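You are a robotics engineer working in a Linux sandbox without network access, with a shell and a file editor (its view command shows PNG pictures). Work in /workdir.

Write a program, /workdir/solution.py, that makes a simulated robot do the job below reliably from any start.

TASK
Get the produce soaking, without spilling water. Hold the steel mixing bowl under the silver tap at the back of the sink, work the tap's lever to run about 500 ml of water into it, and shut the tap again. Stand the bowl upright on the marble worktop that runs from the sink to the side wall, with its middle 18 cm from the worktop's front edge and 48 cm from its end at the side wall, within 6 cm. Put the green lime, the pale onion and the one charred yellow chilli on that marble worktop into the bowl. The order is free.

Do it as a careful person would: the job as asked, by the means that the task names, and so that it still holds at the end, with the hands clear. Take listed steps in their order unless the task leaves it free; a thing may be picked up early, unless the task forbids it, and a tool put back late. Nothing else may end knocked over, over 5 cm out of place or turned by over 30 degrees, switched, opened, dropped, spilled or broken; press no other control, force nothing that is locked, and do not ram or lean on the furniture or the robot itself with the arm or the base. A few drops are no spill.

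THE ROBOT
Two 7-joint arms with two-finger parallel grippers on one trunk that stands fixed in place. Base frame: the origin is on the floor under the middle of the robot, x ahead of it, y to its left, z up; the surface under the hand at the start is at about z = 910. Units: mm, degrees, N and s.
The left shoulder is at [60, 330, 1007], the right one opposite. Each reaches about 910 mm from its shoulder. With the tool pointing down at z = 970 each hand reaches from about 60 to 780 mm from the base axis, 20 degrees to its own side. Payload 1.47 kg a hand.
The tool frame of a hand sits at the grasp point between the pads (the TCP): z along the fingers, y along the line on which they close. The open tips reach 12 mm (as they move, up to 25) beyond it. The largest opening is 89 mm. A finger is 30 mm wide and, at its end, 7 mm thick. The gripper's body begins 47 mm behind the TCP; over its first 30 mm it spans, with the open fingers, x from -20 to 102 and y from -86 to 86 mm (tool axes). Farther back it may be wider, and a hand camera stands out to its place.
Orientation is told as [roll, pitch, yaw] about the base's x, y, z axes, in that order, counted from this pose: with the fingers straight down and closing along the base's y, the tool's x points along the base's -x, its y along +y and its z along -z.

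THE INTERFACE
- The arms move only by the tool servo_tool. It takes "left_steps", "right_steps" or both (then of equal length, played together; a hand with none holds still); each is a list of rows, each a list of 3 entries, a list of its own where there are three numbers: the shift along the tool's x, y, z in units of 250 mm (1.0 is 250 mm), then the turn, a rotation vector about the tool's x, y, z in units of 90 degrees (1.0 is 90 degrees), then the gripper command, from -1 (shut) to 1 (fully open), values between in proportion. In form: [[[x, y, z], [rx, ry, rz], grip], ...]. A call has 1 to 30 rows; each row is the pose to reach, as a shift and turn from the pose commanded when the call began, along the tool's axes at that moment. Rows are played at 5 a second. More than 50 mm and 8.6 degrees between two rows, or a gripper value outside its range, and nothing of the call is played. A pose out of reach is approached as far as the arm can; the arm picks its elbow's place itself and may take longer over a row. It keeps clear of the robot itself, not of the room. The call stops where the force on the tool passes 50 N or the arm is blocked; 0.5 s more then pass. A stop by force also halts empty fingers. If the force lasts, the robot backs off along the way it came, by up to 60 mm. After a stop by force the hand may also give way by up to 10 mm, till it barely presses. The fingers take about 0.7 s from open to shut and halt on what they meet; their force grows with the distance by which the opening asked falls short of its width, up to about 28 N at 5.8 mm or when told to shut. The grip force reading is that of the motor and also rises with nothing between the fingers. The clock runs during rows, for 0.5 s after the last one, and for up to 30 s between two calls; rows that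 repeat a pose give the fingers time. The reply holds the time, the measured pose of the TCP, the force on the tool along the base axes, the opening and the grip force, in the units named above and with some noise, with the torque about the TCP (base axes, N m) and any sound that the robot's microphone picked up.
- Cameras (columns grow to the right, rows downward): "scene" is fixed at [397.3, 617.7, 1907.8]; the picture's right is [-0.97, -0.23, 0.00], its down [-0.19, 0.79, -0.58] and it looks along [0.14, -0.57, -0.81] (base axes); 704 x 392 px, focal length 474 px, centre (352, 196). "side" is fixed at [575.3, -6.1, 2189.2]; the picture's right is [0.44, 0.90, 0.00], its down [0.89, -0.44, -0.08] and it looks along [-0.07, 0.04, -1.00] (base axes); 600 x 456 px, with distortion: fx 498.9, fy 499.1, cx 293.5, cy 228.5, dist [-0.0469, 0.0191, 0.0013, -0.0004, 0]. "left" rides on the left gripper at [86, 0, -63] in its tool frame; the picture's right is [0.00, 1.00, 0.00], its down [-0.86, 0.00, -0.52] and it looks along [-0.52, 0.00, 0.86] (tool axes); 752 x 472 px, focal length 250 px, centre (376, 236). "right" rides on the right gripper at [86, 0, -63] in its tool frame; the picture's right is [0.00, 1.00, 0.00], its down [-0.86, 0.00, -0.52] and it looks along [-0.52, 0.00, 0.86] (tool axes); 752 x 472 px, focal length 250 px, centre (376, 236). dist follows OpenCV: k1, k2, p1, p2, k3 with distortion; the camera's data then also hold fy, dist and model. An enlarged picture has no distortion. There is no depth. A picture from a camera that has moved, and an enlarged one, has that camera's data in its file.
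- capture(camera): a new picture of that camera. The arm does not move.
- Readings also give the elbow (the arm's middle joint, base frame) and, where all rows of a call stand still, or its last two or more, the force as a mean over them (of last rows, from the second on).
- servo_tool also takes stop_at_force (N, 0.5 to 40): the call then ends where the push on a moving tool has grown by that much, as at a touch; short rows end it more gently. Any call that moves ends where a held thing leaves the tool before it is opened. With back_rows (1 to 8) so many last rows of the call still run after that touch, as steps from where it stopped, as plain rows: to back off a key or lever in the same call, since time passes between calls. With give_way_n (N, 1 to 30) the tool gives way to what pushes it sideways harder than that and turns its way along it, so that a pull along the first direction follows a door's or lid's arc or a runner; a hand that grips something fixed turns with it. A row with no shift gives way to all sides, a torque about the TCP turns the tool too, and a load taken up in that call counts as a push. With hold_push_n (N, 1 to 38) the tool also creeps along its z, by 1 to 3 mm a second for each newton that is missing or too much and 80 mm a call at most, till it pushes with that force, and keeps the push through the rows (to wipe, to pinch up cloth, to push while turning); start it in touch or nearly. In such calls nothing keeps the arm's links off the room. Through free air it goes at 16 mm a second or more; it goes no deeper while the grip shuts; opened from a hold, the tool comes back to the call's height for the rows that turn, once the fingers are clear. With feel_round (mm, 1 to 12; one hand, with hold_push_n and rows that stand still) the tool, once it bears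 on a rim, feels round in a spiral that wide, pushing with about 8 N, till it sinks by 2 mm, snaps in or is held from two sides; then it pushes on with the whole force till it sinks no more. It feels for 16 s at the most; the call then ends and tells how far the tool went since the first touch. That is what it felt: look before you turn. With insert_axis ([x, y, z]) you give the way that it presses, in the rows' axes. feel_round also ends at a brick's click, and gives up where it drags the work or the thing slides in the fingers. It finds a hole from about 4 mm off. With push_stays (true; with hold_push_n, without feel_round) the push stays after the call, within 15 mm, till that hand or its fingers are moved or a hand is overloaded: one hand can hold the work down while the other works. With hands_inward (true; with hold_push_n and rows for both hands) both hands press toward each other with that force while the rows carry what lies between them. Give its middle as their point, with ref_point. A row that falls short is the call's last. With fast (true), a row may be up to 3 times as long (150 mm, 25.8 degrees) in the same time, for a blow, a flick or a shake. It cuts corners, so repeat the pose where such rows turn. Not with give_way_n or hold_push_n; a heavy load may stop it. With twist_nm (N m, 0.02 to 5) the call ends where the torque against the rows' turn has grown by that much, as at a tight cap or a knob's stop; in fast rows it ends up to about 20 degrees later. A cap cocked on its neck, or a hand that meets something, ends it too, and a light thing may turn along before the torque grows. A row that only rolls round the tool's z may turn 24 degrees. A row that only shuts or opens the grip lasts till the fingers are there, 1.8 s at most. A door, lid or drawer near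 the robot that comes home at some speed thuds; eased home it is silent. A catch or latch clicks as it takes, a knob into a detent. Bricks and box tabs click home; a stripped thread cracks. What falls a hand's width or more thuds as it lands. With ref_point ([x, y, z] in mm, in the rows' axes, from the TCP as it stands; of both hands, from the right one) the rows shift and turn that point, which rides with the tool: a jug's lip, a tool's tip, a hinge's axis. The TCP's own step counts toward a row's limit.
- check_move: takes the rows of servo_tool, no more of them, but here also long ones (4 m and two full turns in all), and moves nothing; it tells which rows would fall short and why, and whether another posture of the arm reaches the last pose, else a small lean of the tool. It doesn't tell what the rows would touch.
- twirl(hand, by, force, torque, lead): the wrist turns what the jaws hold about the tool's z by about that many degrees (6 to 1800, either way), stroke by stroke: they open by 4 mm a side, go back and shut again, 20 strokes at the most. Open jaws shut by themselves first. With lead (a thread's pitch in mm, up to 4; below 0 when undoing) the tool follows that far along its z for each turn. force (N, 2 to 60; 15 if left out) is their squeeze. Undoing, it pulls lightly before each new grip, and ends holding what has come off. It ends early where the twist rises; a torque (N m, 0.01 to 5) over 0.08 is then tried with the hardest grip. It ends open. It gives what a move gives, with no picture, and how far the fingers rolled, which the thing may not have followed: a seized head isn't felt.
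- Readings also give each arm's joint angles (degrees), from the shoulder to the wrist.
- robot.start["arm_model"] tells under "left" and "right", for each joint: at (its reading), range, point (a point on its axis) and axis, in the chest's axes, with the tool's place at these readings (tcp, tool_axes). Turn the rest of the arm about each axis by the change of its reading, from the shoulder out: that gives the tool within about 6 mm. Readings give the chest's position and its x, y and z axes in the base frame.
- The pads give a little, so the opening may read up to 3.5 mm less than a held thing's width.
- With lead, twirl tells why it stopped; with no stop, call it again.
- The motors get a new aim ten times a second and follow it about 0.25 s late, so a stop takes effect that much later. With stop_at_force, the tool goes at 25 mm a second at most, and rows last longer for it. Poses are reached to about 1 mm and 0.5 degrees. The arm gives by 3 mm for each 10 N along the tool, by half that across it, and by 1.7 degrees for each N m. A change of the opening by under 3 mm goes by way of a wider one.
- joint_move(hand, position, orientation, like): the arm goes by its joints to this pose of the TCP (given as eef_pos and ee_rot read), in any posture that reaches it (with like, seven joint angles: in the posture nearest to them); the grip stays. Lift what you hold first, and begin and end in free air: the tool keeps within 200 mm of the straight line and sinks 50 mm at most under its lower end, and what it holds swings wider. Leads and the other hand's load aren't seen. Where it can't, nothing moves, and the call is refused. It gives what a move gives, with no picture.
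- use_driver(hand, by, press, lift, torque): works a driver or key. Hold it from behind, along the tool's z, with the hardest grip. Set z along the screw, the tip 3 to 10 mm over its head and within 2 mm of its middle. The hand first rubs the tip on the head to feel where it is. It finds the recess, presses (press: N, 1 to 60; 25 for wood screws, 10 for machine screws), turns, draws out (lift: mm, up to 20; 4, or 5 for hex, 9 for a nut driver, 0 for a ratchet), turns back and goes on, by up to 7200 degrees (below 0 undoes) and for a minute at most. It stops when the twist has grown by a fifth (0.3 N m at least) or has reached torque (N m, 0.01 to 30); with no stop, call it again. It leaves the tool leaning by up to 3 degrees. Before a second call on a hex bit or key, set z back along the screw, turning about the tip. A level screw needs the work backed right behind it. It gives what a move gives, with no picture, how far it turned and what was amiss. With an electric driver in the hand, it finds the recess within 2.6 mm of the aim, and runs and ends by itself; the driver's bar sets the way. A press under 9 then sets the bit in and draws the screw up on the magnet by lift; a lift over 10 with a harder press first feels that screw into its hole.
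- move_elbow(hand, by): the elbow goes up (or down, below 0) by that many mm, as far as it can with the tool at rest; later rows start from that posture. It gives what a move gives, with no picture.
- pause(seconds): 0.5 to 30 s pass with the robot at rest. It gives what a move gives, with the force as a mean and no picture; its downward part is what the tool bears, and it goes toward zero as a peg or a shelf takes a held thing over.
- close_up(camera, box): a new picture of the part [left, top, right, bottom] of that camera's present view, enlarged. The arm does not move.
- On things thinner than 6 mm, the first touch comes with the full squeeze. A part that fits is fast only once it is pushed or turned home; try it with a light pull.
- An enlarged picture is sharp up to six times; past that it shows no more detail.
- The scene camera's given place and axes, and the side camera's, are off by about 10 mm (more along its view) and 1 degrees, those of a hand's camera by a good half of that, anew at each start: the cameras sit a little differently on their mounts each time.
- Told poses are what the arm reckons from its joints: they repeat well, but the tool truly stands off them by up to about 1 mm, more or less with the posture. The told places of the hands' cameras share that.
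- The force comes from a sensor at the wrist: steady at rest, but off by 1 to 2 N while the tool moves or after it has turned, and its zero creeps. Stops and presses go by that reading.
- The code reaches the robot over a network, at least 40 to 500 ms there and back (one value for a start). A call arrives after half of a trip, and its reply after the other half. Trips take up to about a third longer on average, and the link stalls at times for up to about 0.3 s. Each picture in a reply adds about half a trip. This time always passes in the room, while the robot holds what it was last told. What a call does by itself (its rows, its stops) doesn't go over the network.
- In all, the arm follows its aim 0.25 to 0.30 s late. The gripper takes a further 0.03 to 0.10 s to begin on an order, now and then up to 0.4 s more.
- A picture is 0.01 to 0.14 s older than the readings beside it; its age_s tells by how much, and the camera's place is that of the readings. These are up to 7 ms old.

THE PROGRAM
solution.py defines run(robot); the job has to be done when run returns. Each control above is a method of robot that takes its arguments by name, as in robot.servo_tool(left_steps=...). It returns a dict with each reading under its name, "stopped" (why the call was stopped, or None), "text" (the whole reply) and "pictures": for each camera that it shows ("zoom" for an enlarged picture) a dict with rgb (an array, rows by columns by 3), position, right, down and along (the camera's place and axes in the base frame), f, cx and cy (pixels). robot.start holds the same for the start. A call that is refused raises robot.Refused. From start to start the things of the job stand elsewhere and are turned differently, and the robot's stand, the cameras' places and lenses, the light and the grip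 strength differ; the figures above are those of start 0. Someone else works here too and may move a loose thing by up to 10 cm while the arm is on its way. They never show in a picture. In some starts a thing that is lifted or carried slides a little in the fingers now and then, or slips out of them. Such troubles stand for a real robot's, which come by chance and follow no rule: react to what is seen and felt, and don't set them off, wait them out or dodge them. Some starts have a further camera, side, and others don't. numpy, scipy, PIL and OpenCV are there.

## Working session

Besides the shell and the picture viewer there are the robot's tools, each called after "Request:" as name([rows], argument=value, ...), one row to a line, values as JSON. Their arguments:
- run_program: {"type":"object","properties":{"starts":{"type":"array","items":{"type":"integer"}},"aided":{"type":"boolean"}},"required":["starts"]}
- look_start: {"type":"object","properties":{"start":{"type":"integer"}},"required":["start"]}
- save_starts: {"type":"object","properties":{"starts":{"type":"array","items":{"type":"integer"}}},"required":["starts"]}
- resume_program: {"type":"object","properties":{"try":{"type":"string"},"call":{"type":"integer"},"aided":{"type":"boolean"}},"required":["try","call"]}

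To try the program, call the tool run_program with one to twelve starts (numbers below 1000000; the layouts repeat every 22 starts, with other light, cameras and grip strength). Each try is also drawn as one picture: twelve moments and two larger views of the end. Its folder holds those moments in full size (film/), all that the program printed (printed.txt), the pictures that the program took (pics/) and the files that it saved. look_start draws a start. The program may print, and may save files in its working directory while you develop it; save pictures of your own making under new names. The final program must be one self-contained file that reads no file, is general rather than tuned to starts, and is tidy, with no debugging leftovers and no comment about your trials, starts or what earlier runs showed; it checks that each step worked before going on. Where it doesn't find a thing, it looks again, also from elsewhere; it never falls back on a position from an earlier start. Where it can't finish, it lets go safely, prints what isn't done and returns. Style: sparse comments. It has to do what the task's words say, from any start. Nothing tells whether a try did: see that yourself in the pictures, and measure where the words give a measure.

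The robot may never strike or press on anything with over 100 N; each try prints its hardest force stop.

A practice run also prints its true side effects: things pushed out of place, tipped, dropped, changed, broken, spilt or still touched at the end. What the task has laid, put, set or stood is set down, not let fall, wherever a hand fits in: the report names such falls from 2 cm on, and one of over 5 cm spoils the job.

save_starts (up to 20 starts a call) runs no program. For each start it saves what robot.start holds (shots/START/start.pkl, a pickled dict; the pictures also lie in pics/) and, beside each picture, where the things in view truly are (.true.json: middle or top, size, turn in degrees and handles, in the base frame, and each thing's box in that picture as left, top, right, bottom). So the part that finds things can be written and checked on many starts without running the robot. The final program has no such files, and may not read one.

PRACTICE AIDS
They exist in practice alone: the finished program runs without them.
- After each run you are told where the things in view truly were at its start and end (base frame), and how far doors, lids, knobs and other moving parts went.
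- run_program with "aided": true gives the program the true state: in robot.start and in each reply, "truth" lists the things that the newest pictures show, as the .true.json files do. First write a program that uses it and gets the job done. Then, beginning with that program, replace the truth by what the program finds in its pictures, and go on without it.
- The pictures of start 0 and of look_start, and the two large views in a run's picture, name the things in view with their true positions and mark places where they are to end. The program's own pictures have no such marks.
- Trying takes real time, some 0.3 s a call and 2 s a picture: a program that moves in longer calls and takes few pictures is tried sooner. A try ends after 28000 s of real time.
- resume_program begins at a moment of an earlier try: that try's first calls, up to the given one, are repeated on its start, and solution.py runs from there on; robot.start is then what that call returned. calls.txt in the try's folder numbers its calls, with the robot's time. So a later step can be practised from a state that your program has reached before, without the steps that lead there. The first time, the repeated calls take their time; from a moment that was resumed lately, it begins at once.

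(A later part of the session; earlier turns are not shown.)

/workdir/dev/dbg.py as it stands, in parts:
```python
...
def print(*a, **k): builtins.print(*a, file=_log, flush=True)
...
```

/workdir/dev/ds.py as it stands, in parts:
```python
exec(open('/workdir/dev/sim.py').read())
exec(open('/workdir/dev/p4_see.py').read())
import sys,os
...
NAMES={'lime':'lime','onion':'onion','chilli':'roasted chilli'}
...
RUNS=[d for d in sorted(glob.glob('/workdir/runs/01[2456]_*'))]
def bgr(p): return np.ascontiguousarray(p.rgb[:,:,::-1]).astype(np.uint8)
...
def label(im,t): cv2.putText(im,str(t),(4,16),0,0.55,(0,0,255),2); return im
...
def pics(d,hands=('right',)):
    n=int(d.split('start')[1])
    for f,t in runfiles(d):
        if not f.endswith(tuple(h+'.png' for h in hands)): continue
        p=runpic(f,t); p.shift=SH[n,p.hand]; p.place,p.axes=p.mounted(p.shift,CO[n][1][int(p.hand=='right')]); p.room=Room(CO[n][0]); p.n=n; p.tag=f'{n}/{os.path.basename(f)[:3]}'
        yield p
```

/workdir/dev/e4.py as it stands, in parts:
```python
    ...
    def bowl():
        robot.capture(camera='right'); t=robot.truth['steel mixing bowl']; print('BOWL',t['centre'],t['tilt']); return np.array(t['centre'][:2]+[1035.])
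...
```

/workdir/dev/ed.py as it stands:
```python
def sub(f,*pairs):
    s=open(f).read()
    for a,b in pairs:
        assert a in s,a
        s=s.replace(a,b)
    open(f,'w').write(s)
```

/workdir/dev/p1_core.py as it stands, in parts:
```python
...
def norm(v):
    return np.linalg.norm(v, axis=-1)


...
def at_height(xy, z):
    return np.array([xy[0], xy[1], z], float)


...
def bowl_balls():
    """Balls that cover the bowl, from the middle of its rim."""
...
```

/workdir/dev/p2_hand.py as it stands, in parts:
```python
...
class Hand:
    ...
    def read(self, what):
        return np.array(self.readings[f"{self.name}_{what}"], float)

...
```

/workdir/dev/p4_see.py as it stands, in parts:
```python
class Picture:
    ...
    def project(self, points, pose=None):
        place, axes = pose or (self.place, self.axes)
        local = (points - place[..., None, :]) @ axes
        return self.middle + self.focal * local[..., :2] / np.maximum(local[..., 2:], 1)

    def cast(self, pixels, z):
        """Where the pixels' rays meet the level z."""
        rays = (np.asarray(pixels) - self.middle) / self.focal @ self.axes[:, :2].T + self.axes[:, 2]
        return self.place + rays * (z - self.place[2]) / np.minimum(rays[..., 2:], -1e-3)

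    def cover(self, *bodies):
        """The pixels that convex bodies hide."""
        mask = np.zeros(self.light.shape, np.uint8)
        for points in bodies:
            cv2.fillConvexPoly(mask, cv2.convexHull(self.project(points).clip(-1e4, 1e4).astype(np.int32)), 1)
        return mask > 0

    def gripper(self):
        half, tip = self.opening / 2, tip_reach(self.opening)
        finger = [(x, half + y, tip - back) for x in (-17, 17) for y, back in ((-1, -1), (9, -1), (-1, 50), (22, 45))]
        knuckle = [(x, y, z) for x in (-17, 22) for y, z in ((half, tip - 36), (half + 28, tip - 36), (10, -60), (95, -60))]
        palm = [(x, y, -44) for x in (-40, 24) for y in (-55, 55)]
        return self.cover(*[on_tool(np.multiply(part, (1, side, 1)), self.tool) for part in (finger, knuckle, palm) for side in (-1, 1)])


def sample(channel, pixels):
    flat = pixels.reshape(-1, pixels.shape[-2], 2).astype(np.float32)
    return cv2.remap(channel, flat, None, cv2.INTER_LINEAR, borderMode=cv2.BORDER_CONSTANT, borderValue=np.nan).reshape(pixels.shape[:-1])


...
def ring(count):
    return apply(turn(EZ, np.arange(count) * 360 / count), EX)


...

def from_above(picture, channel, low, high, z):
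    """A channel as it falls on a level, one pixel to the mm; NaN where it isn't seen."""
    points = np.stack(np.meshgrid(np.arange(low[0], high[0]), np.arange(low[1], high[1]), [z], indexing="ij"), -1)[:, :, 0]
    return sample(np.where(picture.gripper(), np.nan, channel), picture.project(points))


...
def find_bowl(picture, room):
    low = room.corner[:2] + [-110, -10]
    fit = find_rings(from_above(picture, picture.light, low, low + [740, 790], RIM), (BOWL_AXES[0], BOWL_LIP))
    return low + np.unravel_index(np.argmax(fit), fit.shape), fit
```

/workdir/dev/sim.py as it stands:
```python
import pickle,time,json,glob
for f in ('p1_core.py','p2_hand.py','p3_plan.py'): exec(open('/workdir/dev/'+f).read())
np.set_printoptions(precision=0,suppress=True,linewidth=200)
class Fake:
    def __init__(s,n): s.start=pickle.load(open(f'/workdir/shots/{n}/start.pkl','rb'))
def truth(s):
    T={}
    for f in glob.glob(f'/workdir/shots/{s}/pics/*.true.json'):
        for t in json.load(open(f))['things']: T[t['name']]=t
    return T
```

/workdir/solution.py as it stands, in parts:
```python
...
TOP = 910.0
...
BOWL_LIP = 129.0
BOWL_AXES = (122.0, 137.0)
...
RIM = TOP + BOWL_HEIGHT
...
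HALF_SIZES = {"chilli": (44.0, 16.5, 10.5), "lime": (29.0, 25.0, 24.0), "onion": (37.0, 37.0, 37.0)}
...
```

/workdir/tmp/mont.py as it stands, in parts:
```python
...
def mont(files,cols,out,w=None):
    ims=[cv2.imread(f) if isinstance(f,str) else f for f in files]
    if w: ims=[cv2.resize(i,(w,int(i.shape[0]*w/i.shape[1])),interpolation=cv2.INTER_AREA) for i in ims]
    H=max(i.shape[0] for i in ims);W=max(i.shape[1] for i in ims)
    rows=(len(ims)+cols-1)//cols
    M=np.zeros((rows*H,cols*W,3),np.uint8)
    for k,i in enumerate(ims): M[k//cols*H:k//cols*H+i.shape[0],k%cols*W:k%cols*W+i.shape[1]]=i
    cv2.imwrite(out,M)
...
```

View /workdir/tmp/m.png

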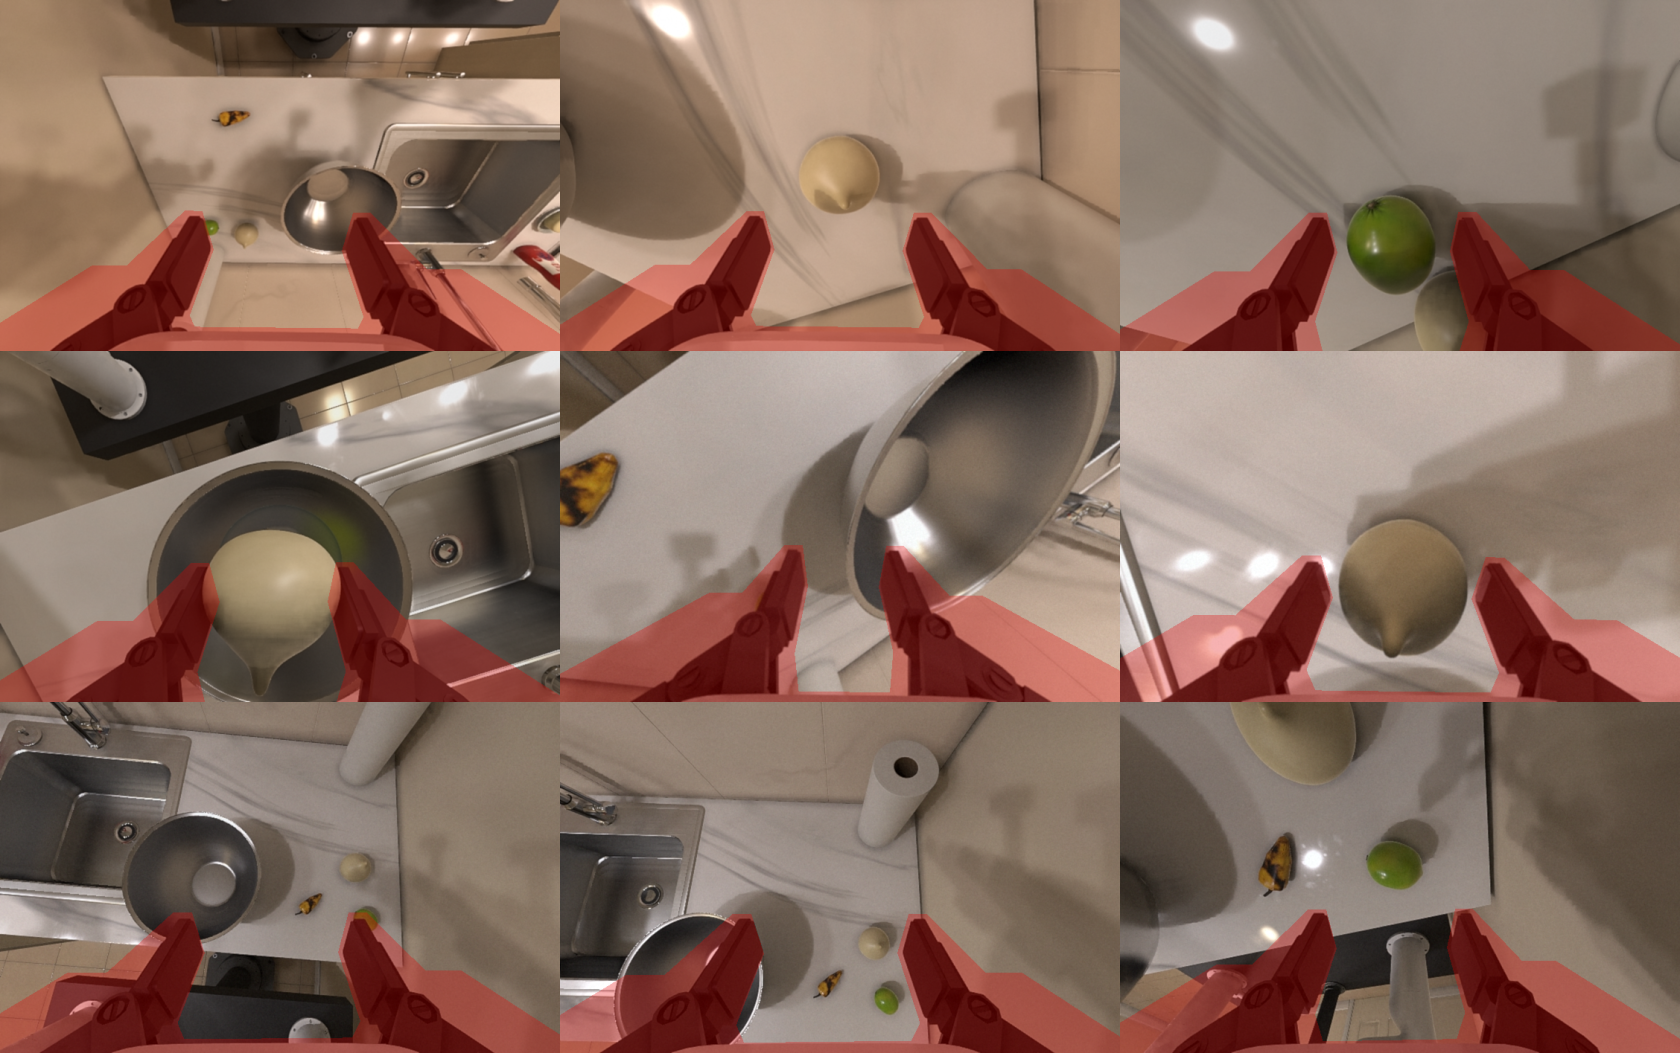

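```bash
cd /workdir && python3 - <<'E'
exec(open('/workdir/dev/ed.py').read())
sub('/workdir/dev/p4_see.py',("for x in (-17, 22) for y, z in ((half, tip - 36), (half + 28, tip - 36), (10, -60), (95, -60))","for x in (-17, 18) for y, z in ((half, tip - 36), (half + 26, tip - 38), (10, -60), (half + 32, -60))"),("(BOWL_AXES[0], BOWL_LIP))","(BOWL_LIP - 11.5, BOWL_LIP - 1.5))"))
E
cat > tmp/b.py <<'E'
exec(open('/workdir/dev/ds.py').read())
from multiprocessing import Pool
def one(d):
  out=[]
  for p in pics(d):
    b=p.T.get('steel mixing bowl'); t=time.time()
    c,fit=find_bowl(p,p.room); t=time.time()-t
    i=np.unravel_index(np.argmax(fit),fit.shape); m=fit.max(); f2=fit.copy(); f2[max(i[0]-6,0):i[0]+7,max(i[1]-6,0):i[1]+7]=0
    vis=0;e=[999,999]
    if b:
        e=c-b['centre'][:2]; vis=np.isfinite(sample(np.where(p.gripper(),np.nan,p.light),p.project(ring(180)*122+[*b['centre'][:2],RIM]))).mean()
    out.append((p.tag,p.place[2],vis,*e,m,f2.max(),t))
  return out
R=sum(Pool(2).map(one,RUNS),[]); pickle.dump(R,open('tmp/bowl.pkl','wb'))
A=np.array([r[1:] for r in R]); np.set_printoptions(precision=2); e=norm(A[:,2:4])
print(len(A),'time',A[:,6].mean())
for lo,hi in ((0,.05),(.05,.2),(.2,.35),(.35,.6),(.6,1.1)):
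  for far in (0,1):
    k=(A[:,1]>=lo)&(A[:,1]<hi)&((A[:,0]>1260)==far)
    if k.any(): print(lo,far,k.sum(),'err',np.percentile(e[k],[50,90,100]),'good fit',np.percentile(A[k&(e<6),4],[0,10,50]) if (k&(e<6)).any() else '','bad fit',np.percentile(A[k&(e>6),4],[50,90,100]) if (k&(e>6)).any() else '')
for r,x in zip(R,e):
    if x>4 and (r[5]>.22 or r[2]>.3): print(r[0],np.array(r[1:]))
E
time python3 tmp/b.py
```

```text
729 time 0.1789475128320346
0 0 227 err [433.14 814.68 963.98] good fit  bad fit [0.11 0.18 0.25]
0 1 9 err [268.49 338.78 351.16] good fit  bad fit [0.21 0.22 0.22]
0.05 0 18 err [256.85 301.47 324.59] good fit  bad fit [0.18 0.23 0.29]
0.05 1 10 err [260.52 320.3  338.51] good fit [0.2  0.2  0.23] bad fit [0.19 0.2  0.21]
0.2 0 4 err [ 11.16 161.44 222.83] good fit [0.24 0.24 0.26] bad fit [0.2  0.21 0.21]
0.2 1 13 err [  4.99   7.81 298.03] good fit [0.27 0.28 0.33] bad fit [0.28 0.28 0.29]
0.35 0 75 err [ 1.44  4.17 14.64] good fit [0.34 0.42 0.52] bad fit [0.42 0.43 0.43]
0.35 1 50 err [ 5.04 10.26 17.6 ] good fit [0.34 0.44 0.52] bad fit [0.48 0.52 0.53]
0.6 0 126 err [ 2.23 10.16 14.69] good fit [0.34 0.4  0.51] bad fit [0.45 0.53 0.56]
0.6 1 197 err [  3.46   6.94 222.16] good fit [0.38 0.53 0.65] bad fit [0.55 0.73 0.79]
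0/000 [1337.13    0.83   -4.67   -1.57    0.54    0.45    0.23]
0/008 [1386.21    1.     -4.67   -5.57    0.7     0.45    0.19]
0/020 [1285.81    0.59   -9.67  -13.57    0.48    0.41    0.16]
0/023 [1295.87    0.2     2.33   -6.57    0.28    0.24    0.18]
0/027 [1137.62    0.54   -4.67    0.43    0.39    0.28    0.16]
0/036 [1386.41    1.     -3.67   -3.57    0.8     0.47    0.17]
0/047 [1286.2     0.71   -6.67  -11.57    0.55    0.46    0.18]
0/053 [1137.21    0.85   -8.67   -5.57    0.46    0.44    0.17]
0/121 [1386.51    1.     -2.67   -3.57    0.77    0.5     0.17]
0/146 [1385.91    0.99   -2.67   -3.57    0.76    0.45    0.17]
0/177 [1386.2     0.94   -2.67   -3.57    0.73    0.45    0.17]
1/011 [1284.79    1.     -4.34   -4.43    0.72    0.44    0.17]
1/018 [1135.37    0.86   -9.34   -3.43    0.46    0.44    0.17]
1/146 [1384.43    0.9    -2.34   -3.43    0.68    0.42    0.17]
13/011 [1279.83    1.     -3.94   -5.42    0.56    0.41    0.18]
13/013 [1289.87    0.49    4.06   -2.42    0.62    0.43    0.17]
13/118 [1144.42    0.59   -0.94   -4.42    0.55    0.37    0.18]
14/011 [1269.68    0.57   -3.23   -4.9     0.45    0.43    0.17]
14/013 [1289.86    0.23    3.77   -2.9     0.33    0.26    0.16]
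14/019 [1118.57    0.78  -11.23   -8.9     0.41    0.38    0.17]
14/113 [1144.13    0.59   -3.23   -2.9     0.47    0.34    0.17]
14/119 [1144.02    0.6    -3.23   -2.9     0.51    0.36    0.17]
9/000 [1391.63    1.     -4.41    3.69    0.49    0.46    0.24]
9/004 [1383.31    1.     -5.41   -1.31    0.74    0.49    0.18]
9/011 [1282.99    0.55  -13.41   -8.31    0.44    0.41    0.18]
9/018 [1140.3     0.75   -1.41   -4.31    0.45    0.45    0.16]
9/021 [1126.53    0.7   -11.41   -8.31    0.43    0.43    0.16]
10/007 [1399.02    0.27    0.18    4.21    0.34    0.33    0.16]
10/010 [1338.95    0.36    4.18    1.21    0.34    0.3     0.13]
10/012 [1277.93    0.69   -2.82   -8.79    0.49    0.48    0.12]
10/019 [1134.54    0.77   -6.82   -6.79    0.44    0.41    0.13]
11/000 [1333.95    1.     -3.98   -0.57    0.57    0.5     0.18]
11/011 [1265.72    0.53   -1.98   -6.57    0.47    0.42    0.17]
11/017 [1131.19    0.73    0.02   -4.57    0.39    0.38    0.18]
11/019 [1118.29    0.69   -8.98  -10.57    0.36    0.35    0.17]
12/014 [1277.44    0.63   -2.08   -6.29    0.56    0.54    0.18]
12/020 [1141.21    0.84   -6.08   -7.29    0.45    0.4     0.19]
12/023 [1127.79    0.76   -6.08   -7.29    0.4     0.38    0.18]
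15/007 [1382.21    0.94   -2.28   -5.05    0.78    0.44    0.17]
15/009 [1401.14    0.64    2.72   -8.05    0.61    0.52    0.17]
15/011 [1340.61    0.46    3.72   -2.05    0.52    0.35    0.17]
15/019 [1403.84    0.93   -1.28   -5.05    0.78    0.46    0.17]
15/022 [1400.91    0.61    1.72   -8.05    0.59    0.5     0.16]
15/024 [1340.5     0.46    3.72   -2.05    0.53    0.35    0.17]
15/032 [1288.85    1.     -7.28  -15.05    0.58    0.48    0.17]
15/038 [1126.62    0.86   -5.28  -13.05    0.43    0.4     0.17]
15/040 [1113.21    0.83   -4.28  -14.05    0.36    0.35    0.17]
15/091 [1400.88    0.91   -1.28   -5.05    0.77    0.45    0.17]
15/116 [1371.17    0.89   -1.28   -5.05    0.78    0.45    0.17]
15/141 [1381.01    0.92   -1.28   -4.05    0.77    0.45    0.17]
15/166 [1378.41    0.91   -1.28   -5.05    0.73    0.42    0.17]
16/000 [1364.64    0.86   -3.99   -1.23    0.6     0.5     0.17]
16/006 [1381.26    0.88   -1.99   -6.23    0.74    0.42    0.17]
16/009 [1401.94    0.47    3.01   -9.23    0.48    0.44    0.17]
16/011 [1342.08    0.39    4.01   -3.23    0.45    0.36    0.17]
16/014 [1272.15    0.59   -3.99  -12.23    0.48    0.45    0.17]
16/023 [1122.32    0.76   -5.99  -12.23    0.35    0.34    0.15]
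16/076 [1382.06    0.91   -1.99   -6.23    0.79    0.43    0.17]
16/100 [1380.93    0.9    -2.99   -6.23    0.77    0.43    0.14]
16/115 [1154.44    0.57   -5.99   -3.23    0.42    0.32    0.13]
16/121 [1154.54    0.58   -3.99   -4.23    0.47    0.34    0.13]
16/123 [1383.23    0.87   -2.99   -6.23    0.75    0.42    0.18]
16/138 [1147.35    0.64   -4.99   -4.23    0.43    0.38    0.16]
16/143 [1146.14    0.66   -4.99   -4.23    0.56    0.51    0.13]
16/146 [1381.67    0.91   -2.99   -6.23    0.65    0.42    0.17]
2/011 [1282.32    0.65   -2.32   -5.71    0.5     0.41    0.17]
2/017 [1134.14    0.55   -5.32    1.29    0.39    0.36    0.14]
2/024 [1402.7     0.37    4.68    0.29    0.48    0.38    0.22]
2/028 [1282.68    0.57   -2.32   -9.71    0.49    0.44    0.18]
2/032 [1134.04    0.85  -12.32   -4.71    0.43    0.43    0.19]
2/034 [1120.02    0.77  -13.32   -4.71    0.39    0.38    0.2 ]
3/000 [1381.05    1.     -4.17   -0.7     0.51    0.5     0.14]
3/004 [1368.97    1.     -2.17   -3.7     0.68    0.47    0.16]
3/006 [1389.45    0.52    0.83   -4.7     0.61    0.44    0.18]
3/008 [1328.53    0.65    3.83   -2.7     0.52    0.43    0.17]
3/011 [1258.37    0.51   -5.17  -13.7     0.43    0.43    0.2 ]
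3/024 [1389.65    0.41    3.83   -3.7     0.49    0.38    0.19]
3/026 [1328.7     0.24    4.83    1.3     0.27    0.24    0.19]
3/028 [1264.47    0.7    -3.17  -10.7     0.56    0.47    0.2 ]
3/032 [1124.32    0.7     1.83   -3.7     0.4     0.38    0.21]
3/125 [1134.34    0.58    0.83   -5.7     0.42    0.38    0.19]
4/006 [1410.54    0.38    4.28   -3.39    0.5     0.41    0.17]
4/008 [1350.57    0.36    5.28   -1.39    0.39    0.31    0.16]
4/011 [1279.84    0.59   -2.72  -12.39    0.51    0.43    0.17]
4/013 [1298.95    0.02  264.28  158.61    0.22    0.21    0.16]
4/017 [1140.07    0.85   -7.72   -4.39    0.55    0.44    0.17]
4/020 [1126.6     0.83   -6.72   -6.39    0.49    0.4     0.18]
4/079 [1076.26    0.   -167.72 -322.39    0.25    0.21    0.17]
4/112 [1157.96    0.67   -2.72   -3.39    0.49    0.3     0.17]
4/124 [1125.67    0.08  215.28  143.61    0.25    0.25    0.17]
5/008 [1385.24    0.91   -3.34   -3.62    0.69    0.41    0.17]
5/011 [1405.66    0.46   -0.34   -5.62    0.54    0.4     0.18]
5/016 [1285.37    0.58   -3.34   -7.62    0.51    0.45    0.17]
5/022 [1136.51    0.74   -5.34   -0.62    0.51    0.45    0.18]
5/029 [1405.66    0.32    2.66   -4.62    0.49    0.34    0.17]
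5/035 [1136.61    0.86   -9.34   -3.62    0.46    0.43    0.18]
5/114 [1385.25    0.88   -3.34   -3.62    0.74    0.44    0.19]
5/117 [1109.83    0.06  245.66   61.38    0.29    0.24    0.17]
5/137 [1385.64    0.89   -3.34   -3.62    0.74    0.45    0.17]
5/159 [1385.75    0.91   -3.34   -3.62    0.65    0.4     0.14]
6/000 [1340.29    0.95   -3.99   -1.19    0.63    0.6     0.18]
6/006 [1403.9     0.46    4.01   -0.19    0.53    0.42    0.19]
6/009 [1343.67    0.4     4.01    0.81    0.44    0.34    0.23]
6/011 [1272.89    0.54    4.01   -1.19    0.44    0.43    0.2 ]
6/018 [1129.38    0.81   -4.99   -1.19    0.59    0.47    0.19]
6/024 [1383.24    0.87    3.01    3.81    0.64    0.53    0.2 ]
6/026 [1403.82    0.46    6.01   -1.19    0.48    0.4     0.2 ]
6/028 [1343.01    0.26    8.01   -0.19    0.29    0.29    0.19]
6/035 [1128.42    0.86   -7.99    0.81    0.46    0.44    0.19]
6/037 [1116.69    0.86   -7.99   -0.19    0.44    0.44    0.27]
7/000 [1375.76    1.     -2.36    4.98    0.59    0.57    0.16]
7/012 [1334.08    0.45    2.64    3.98    0.52    0.42    0.18]
7/014 [1274.47    0.91   -4.36   -5.02    0.57    0.44    0.19]
8/000 [1367.57    1.     -2.08    4.21    0.47    0.44    0.19]
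8/008 [1381.35    1.     -5.08   -4.79    0.68    0.51    0.19]
8/010 [1402.17    0.86   -1.08   -5.79    0.63    0.43    0.19]
8/015 [1281.23    0.43  -12.08  -12.79    0.37    0.36    0.19]
8/018 [1292.34    0.59    0.92   -5.79    0.61    0.41    0.18]
8/022 [1131.97    0.83   -7.08   -5.79    0.53    0.47    0.2 ]
8/127 [1104.12    0.06  -45.08 -317.79    0.23    0.22    0.19]
17/000 [1317.89    0.74   -5.91   -2.81    0.46    0.39    0.19]
17/010 [1397.35    0.49    3.09   -2.81    0.59    0.44    0.17]
17/013 [1336.94    0.53    5.09    0.19    0.55    0.39    0.18]
17/016 [1276.93    0.62    1.09   -4.81    0.53    0.44    0.18]
17/023 [1133.43    0.77   -7.91   -3.81    0.45    0.41    0.2 ]
18/007 [1376.04    1.     -4.3    -4.94    0.67    0.47    0.19]
18/009 [1396.08    0.72   -0.3    -5.94    0.56    0.4     0.19]
18/015 [1277.07    0.36   -2.3    -8.94    0.33    0.29    0.17]
18/017 [1288.      0.33    0.7    -4.94    0.49    0.4     0.16]
18/021 [1134.14    0.74   -7.3    -4.94    0.53    0.45    0.18]
18/024 [1120.28    0.72   -7.3    -5.94    0.45    0.42    0.18]
19/000 [1284.48    0.73   -3.63   -2.44    0.45    0.38    0.19]
19/008 [1397.49    0.49    2.37   -4.44    0.56    0.42    0.19]
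19/011 [1337.88    0.62    4.37   -1.44    0.53    0.39    0.19]
19/014 [1276.76    0.63   -0.63   -5.44    0.54    0.42    0.19]
19/021 [1128.3     0.79   -6.63   -5.44    0.48    0.44    0.19]
19/023 [1116.5     0.76   -6.63   -6.44    0.45    0.44    0.18]
19/078 [1378.81    0.68 -105.63 -195.44    0.34    0.33    0.18]
19/098 [1377.31    0.67 -107.63 -184.44    0.33    0.32    0.19]
19/116 [1377.41    0.69 -108.63 -184.44    0.34    0.33    0.19]
19/135 [1376.73    0.68 -106.63 -193.44    0.34    0.34    0.18]
19/153 [1376.39    0.7  -107.63 -193.44    0.33    0.33    0.19]
19/171 [1378.02    0.63 -107.63 -184.44    0.35    0.34    0.19]
19/189 [1376.82    0.72 -107.63 -185.44    0.34    0.34    0.2 ]
19/207 [1377.58    0.7  -109.63 -184.44    0.33    0.33    0.19]
19/224 [1377.16    0.69 -109.63 -184.44    0.33    0.33    0.18]
19/242 [1376.2     0.66 -107.63 -184.44    0.34    0.34    0.2 ]
19/259 [1377.69    0.69 -110.63 -183.44    0.34    0.34    0.19]
20/011 [1351.74    0.26  224.6   195.9     0.27    0.27    0.19]
20/015 [1293.2     0.56   -0.4    -6.1     0.46    0.39    0.19]
20/021 [1137.2     0.86   -8.4    -7.1     0.48    0.43    0.2 ]
20/024 [1124.11    0.86   -9.4   -11.1     0.41    0.4     0.2 ]
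20/111 [1108.76    0.21    0.6    -4.1     0.24    0.23    0.18]
21/007 [1373.31    1.     -1.03   -4.83    0.68    0.46    0.19]
21/009 [1392.56    0.43    3.97   -4.83    0.52    0.42    0.19]
21/011 [1333.01    0.59    3.97   -1.83    0.57    0.42    0.2 ]
21/015 [1273.61    0.48   -2.03   -8.83    0.43    0.41    0.18]
21/021 [1129.82    0.74   -6.03   -6.83    0.45    0.4     0.19]
21/024 [1116.48    0.71   -5.03   -6.83    0.39    0.33    0.19]
22/007 [1384.74    1.     -3.12   -2.59    0.63    0.45    0.19]
22/015 [1285.32    0.58   -3.12   -5.59    0.47    0.41    0.19]
22/017 [1294.03    0.19    2.88   -4.59    0.26    0.23    0.17]
22/021 [1137.16    0.85   -5.12   -5.59    0.53    0.45    0.2 ]
22/023 [1123.97    0.79  -10.12   -9.59    0.48    0.42    0.19]
22/134 [1111.87    0.12  263.88   53.41    0.23    0.22    0.18]
27/000 [1335.35    0.84   -4.34   -1.89    0.56    0.54    0.19]
27/007 [1383.61    0.87   -3.34   -2.89    0.63    0.41    0.18]
27/009 [1402.73    0.34    1.66   -4.89    0.43    0.37    0.19]
27/015 [1284.31    0.6    -3.34   -6.89    0.52    0.44    0.18]
27/021 [1140.71    0.67   -4.34   -1.89    0.46    0.38    0.19]
27/030 [1403.8     0.29    2.66   -3.89    0.39    0.35    0.19]
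27/036 [1141.69    0.77   -3.34   -2.89    0.43    0.43    0.19]
27/038 [1128.49    0.72   -4.34   -2.89    0.39    0.38    0.19]
37/010 [1400.3     0.49    3.9    -4.77    0.53    0.43    0.2 ]
37/013 [1339.93    0.43    4.9     1.23    0.52    0.34    0.19]
37/016 [1280.32    0.66    0.9    -5.77    0.51    0.46    0.18]
37/023 [1134.66    0.76   -7.1    -4.77    0.46    0.39    0.19]
37/025 [1122.26    0.73   -8.1    -9.77    0.39    0.37    0.19]
37/152 [1379.89    0.89    3.9     1.23    0.54    0.46    0.19]
real	1m18.286s
user	2m15.239s
sys	0m15.124s
```

```bash
cd /workdir && cat > tmp/c.py <<'E'
exec(open('/workdir/dev/ds.py').read())
import warnings; warnings.simplefilter('ignore')
prof=[];Z=np.arange(1020,1040.);r=np.arange(112,142,.5)
for d in RUNS[::2]:
  for p in pics(d):
    b=p.T.get('steel mixing bowl')
    if not b or abs(b['centre'][2]-972)>2: continue
    L=np.where(p.gripper(),np.nan,p.light); o=[]
    for z in Z:
        v=sample(L,p.project(ring(180)[None]*r[:,None,None]+[*b['centre'][:2],z])); g=np.gradient(v,axis=0)*2
        o.append([np.nanmean(g**2/(g**2+.03**2),1),np.nanmean(np.tanh(g/.03),1)])
    if np.isfinite(g).mean()>.35: prof.append((p.place[2]>1250,np.array(o)))
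print(b)
ims=[]
for k in (0,1):
    m=np.nanmean([o for f,o in prof if f==k],0)
    for j in (0,1): ims.append(cv2.applyColorMap(cv2.resize(cv2.normalize(m[:,j],None,0,255,cv2.NORM_MINMAX).astype(np.uint8),None,fx=10,fy=14,interpolation=0),2))
    if k==0:
        for z,row in zip(Z,m[:,0]): print(z,r[row.argmax()],round(float(row.max()),2),end=' | ')
        i=np.unravel_index(m[:,1].argmax(),m[:,1].shape); print(Z[i[0]],r[i[1]])
mont(ims,2,'tmp/m.png')
E
python3 tmp/c.py
```

```text
{'name': 'steel mixing bowl', 'centre': [404.0, -97.0, 972.0], 'size': [260.0, 256.0, 125.0], 'yaw': 25.0, 'tilt': 0, 'foot_top_z': [910.0, 1035.0]}
1020.0 134.0 0.4 | 1021.0 133.5 0.42 | 1022.0 132.5 0.42 | 1023.0 131.0 0.42 | 1024.0 128.5 0.44 | 1025.0 127.0 0.47 | 1026.0 125.5 0.52 | 1027.0 125.0 0.57 | 1028.0 124.0 0.6 | 1029.0 123.0 0.67 | 1030.0 122.0 0.68 | 1031.0 121.0 0.61 | 1032.0 130.0 0.64 | 1033.0 129.5 0.69 | 1034.0 128.5 0.69 | 1035.0 127.5 0.68 | 1036.0 126.5 0.67 | 1037.0 125.5 0.64 | 1038.0 124.0 0.62 | 1039.0 122.5 0.6 | 1029.0 122.5
```

View /workdir/tmp/m.png

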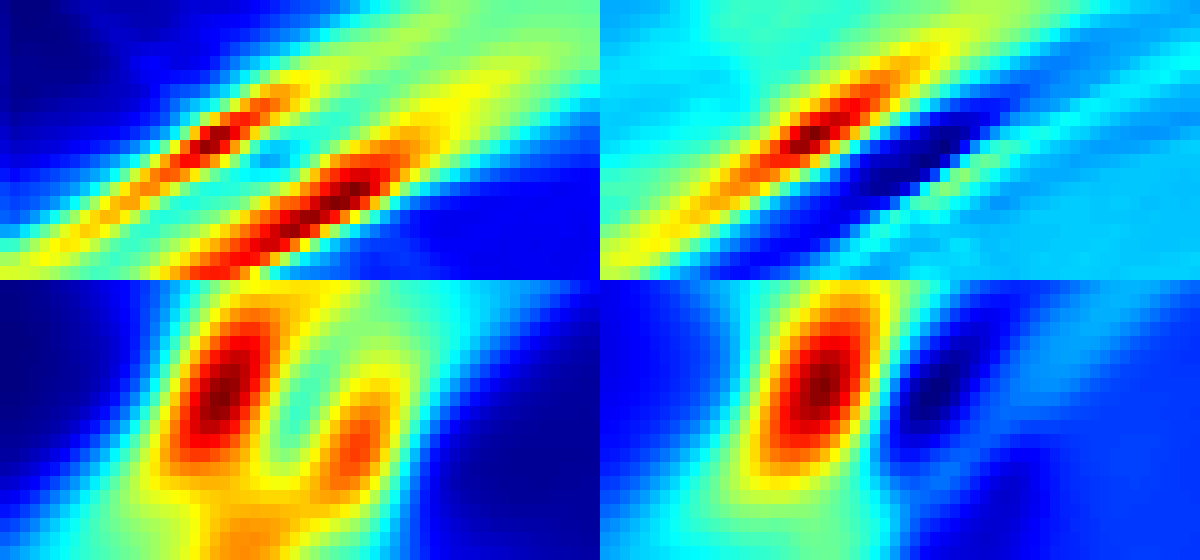

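```bash
cd /workdir && python3 - <<'E'
s=open('/workdir/dev/p4_see.py').read()
s=s[:s.index("def from_above")]+'''def circle_fits(picture, low, size, z, radius):
    """How well a level circle lies on the picture's edges, for middles a mm apart."""
    points = np.moveaxis(np.mgrid[:size[0], :size[1], :1][..., 0], 0, -1) + at_height(low, z)
    view = sample(np.where(picture.gripper(), np.nan, picture.light), picture.project(points))
    along_x, along_y = np.gradient(cv2.GaussianBlur(view, (5, 5), 1))
    seen = np.isfinite(along_x + along_y)
    slope = np.where(seen, along_x + 1j * along_y, 0)
    edges = slope ** 2 / (np.abs(slope) ** 2 + 0.02 ** 2)
    reach = int(radius) + 3
    offsets = np.mgrid[-reach:reach + 1, -reach:reach + 1].T @ [1j, 1]
    weights = np.maximum(1 - np.abs(np.abs(offsets) - radius), 0)
    weights /= weights.sum()
    match = fftconvolve(edges, weights * np.exp(-2j * np.angle(offsets)), "same").real
    return match / np.sqrt(np.maximum(fftconvolve(seen, weights, "same"), 0.3))


def find_circles(picture, low, size, circles, least):
    fits = np.mean([circle_fits(picture, low, size, z, radius) for z, radius in circles], 0)
    return low + np.unravel_index(np.argmax(fits), size), fits


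def find_bowl(picture, room):
    return find_circles(picture, room.corner[:2] + [-110, -10], (740, 790), [(RIM - 5.5, 122.5), (RIM - 1.7, 129.3)], 0.33)
'''
open('/workdir/dev/p4_see.py','w').write(s)
E
sed -i 's/if x>4 and (r\[5\]>.22 or r\[2\]>.3)/if x>4.5 and (r[5]>.28 or r[2]>.3) and not (r[0][:2]=="19" and x>150)/' tmp/b.py; python3 tmp/b.py | head -50
```

```text
729 time 0.3512301353433659
0 0 227 err [456.61 861.23 963.98] good fit  bad fit [0.13 0.19 0.27]
0 1 9 err [262.43 316.44 334.22] good fit  bad fit [0.23 0.24 0.24]
0.05 0 18 err [256.21 346.26 462.53] good fit [0.24 0.24 0.24] bad fit [0.21 0.28 0.31]
0.05 1 10 err [246.37 275.19 320.35] good fit [0.2  0.21 0.23] bad fit [0.22 0.23 0.24]
0.2 0 4 err [ 2.95  8.6  10.96] good fit [0.27 0.29 0.36] bad fit [0.23 0.23 0.23]
0.2 1 13 err [1.69 3.36 3.94] good fit [0.32 0.33 0.37] bad fit 
0.35 0 75 err [1.42 2.93 4.28] good fit [0.35 0.45 0.54] bad fit 
0.35 1 50 err [ 2.17  4.96 10.18] good fit [0.47 0.51 0.59] bad fit [0.54 0.54 0.54]
0.6 0 126 err [1.73 2.8  7.24] good fit [0.38 0.47 0.58] bad fit [0.47 0.48 0.48]
0.6 1 197 err [  1.85   4.46 213.56] good fit [0.54 0.67 0.77] bad fit [0.34 0.34 0.62]
0/008 [1386.21    1.     -3.67   -3.57    0.68    0.44    0.27]
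0/020 [1285.81    0.59   -4.67   -2.57    0.52    0.4     0.29]
0/038 [1405.49    0.43   -3.67   -4.57    0.56    0.38    0.42]
1/144 [1154.18    0.68   -2.34   -4.43    0.43    0.3     0.33]
15/009 [1401.14    0.64   -2.28   -4.05    0.68    0.54    0.4 ]
15/032 [1288.85    1.     -2.28   -7.05    0.62    0.46    0.38]
16/006 [1381.26    0.88   -1.99   -5.23    0.71    0.47    0.39]
16/009 [1401.94    0.47   -2.99   -4.23    0.51    0.42    0.35]
16/014 [1272.15    0.59   -5.99   -8.23    0.54    0.46    0.35]
16/076 [1382.06    0.91   -0.99   -5.23    0.73    0.47    0.34]
16/100 [1380.93    0.9    -1.99   -5.23    0.69    0.48    0.3 ]
16/123 [1383.23    0.87   -1.99   -5.23    0.69    0.46    0.38]
16/146 [1381.67    0.91   -1.99   -4.23    0.61    0.46    0.38]
4/124 [1125.67    0.08  201.28  148.61    0.29    0.28    0.37]
5/117 [1109.83    0.06  231.66   69.38    0.31    0.3     0.42]
6/035 [1128.42    0.86    7.01    0.81    0.48    0.44    0.29]
6/037 [1116.69    0.86    7.01    1.81    0.46    0.44    0.27]
8/015 [1281.23    0.43   -1.08   -4.79    0.51    0.34    0.3 ]
18/015 [1277.07    0.36   -2.3    -4.94    0.47    0.31    0.27]
19/023 [1116.5     0.76    5.37   -0.44    0.51    0.5     0.35]
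21/015 [1273.61    0.48   -1.03   -4.83    0.59    0.37    0.35]
```

```bash
cd /workdir && cat > tmp/c.py <<'E'
exec(open('/workdir/dev/ds.py').read())
import warnings; warnings.simplefilter('ignore')
S={k:[] for k in NAMES};W=[];ims=[]
for d in RUNS:
  for k,p in enumerate(pics(d)):
    L=np.log(cv2.GaussianBlur(p.rgb,(0,0),1.0)+6); C=np.stack([L[...,1]-L[...,0],(L[...,0]+L[...,1])/2-L[...,2]],-1)
    uv=np.mgrid[:752,:472].T; w=p.cast(uv,TOP)-p.room.corner
    on=(w[...,0]>15)&(w[...,0]<610)&(w[...,1]>20)&(w[...,1]<610)&~p.gripper()
    b=p.T.get('steel mixing bowl')
    if b: on&=~p.cover(bowl_balls()[:,:3]*1.08+[*b['centre'][:2],RIM])
    if on.sum()<5000: continue
    ref=np.median(C[on],0); C-=ref; W.append([*ref,*np.percentile(C[on][:,0],[10,90]),*np.percentile(C[on][:,1],[10,90])])
    for n,N in NAMES.items():
        t=p.T.get(N)
        if not t or t['centre'][2]>955 or (b and norm(np.array(t['centre'][:2])-b['centre'][:2])<100):continue
        m=p.cover(ring(12)*HALF_SIZES[n][1]*.7+t['centre'])&on
        if m.sum()>40:
            S[n].append(np.percentile(C[m],[10,50,90],axis=0).T.ravel())
            if n=='onion' and (S[n][-1][4]<.11 or np.random.rand()<.01) and len(ims)<24: ims+=[label(bgr(p),p.tag),cv2.applyColorMap(np.clip(80+600*(C[...,1]+C[...,0]),0,255).astype(np.uint8),2)]
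np.set_printoptions(precision=3)
print(np.percentile(W,[1,50,99],axis=0))
for n in S: print(n,len(S[n]));print(np.percentile(S[n],[2,10,50,90,98],axis=0))
mont(ims,4,'tmp/m.png',440)
E
python3 tmp/c.py
```

```text
[[-0.174  0.09  -0.068  0.005 -0.091  0.006]
 [-0.111  0.158 -0.043  0.011 -0.019  0.104]
 [-0.074  0.284 -0.004  0.053 -0.006  0.291]]
lime 346
[[0.039 0.093 0.136 0.38  0.745 0.9  ]
 [0.071 0.128 0.179 0.483 0.917 1.022]
 [0.117 0.183 0.228 0.685 1.032 1.121]
 [0.148 0.219 0.255 0.867 1.084 1.204]
 [0.183 0.231 0.266 0.979 1.146 1.282]]
onion 423
[[-0.118 -0.098 -0.077  0.121  0.186  0.214]
 [-0.103 -0.083 -0.061  0.14   0.205  0.239]
 [-0.079 -0.05  -0.032  0.173  0.227  0.267]
 [-0.06  -0.041 -0.024  0.23   0.272  0.317]
 [-0.045 -0.031 -0.017  0.263  0.301  0.341]]
chilli 300
[[-0.4   -0.318 -0.245 -0.086  0.402  0.913]
 [-0.374 -0.306 -0.235  0.031  0.508  0.975]
 [-0.337 -0.275 -0.172  0.296  0.767  1.144]
 [-0.305 -0.224 -0.043  0.507  1.     1.298]
 [-0.277 -0.176  0.028  0.626  1.144  1.353]]
```

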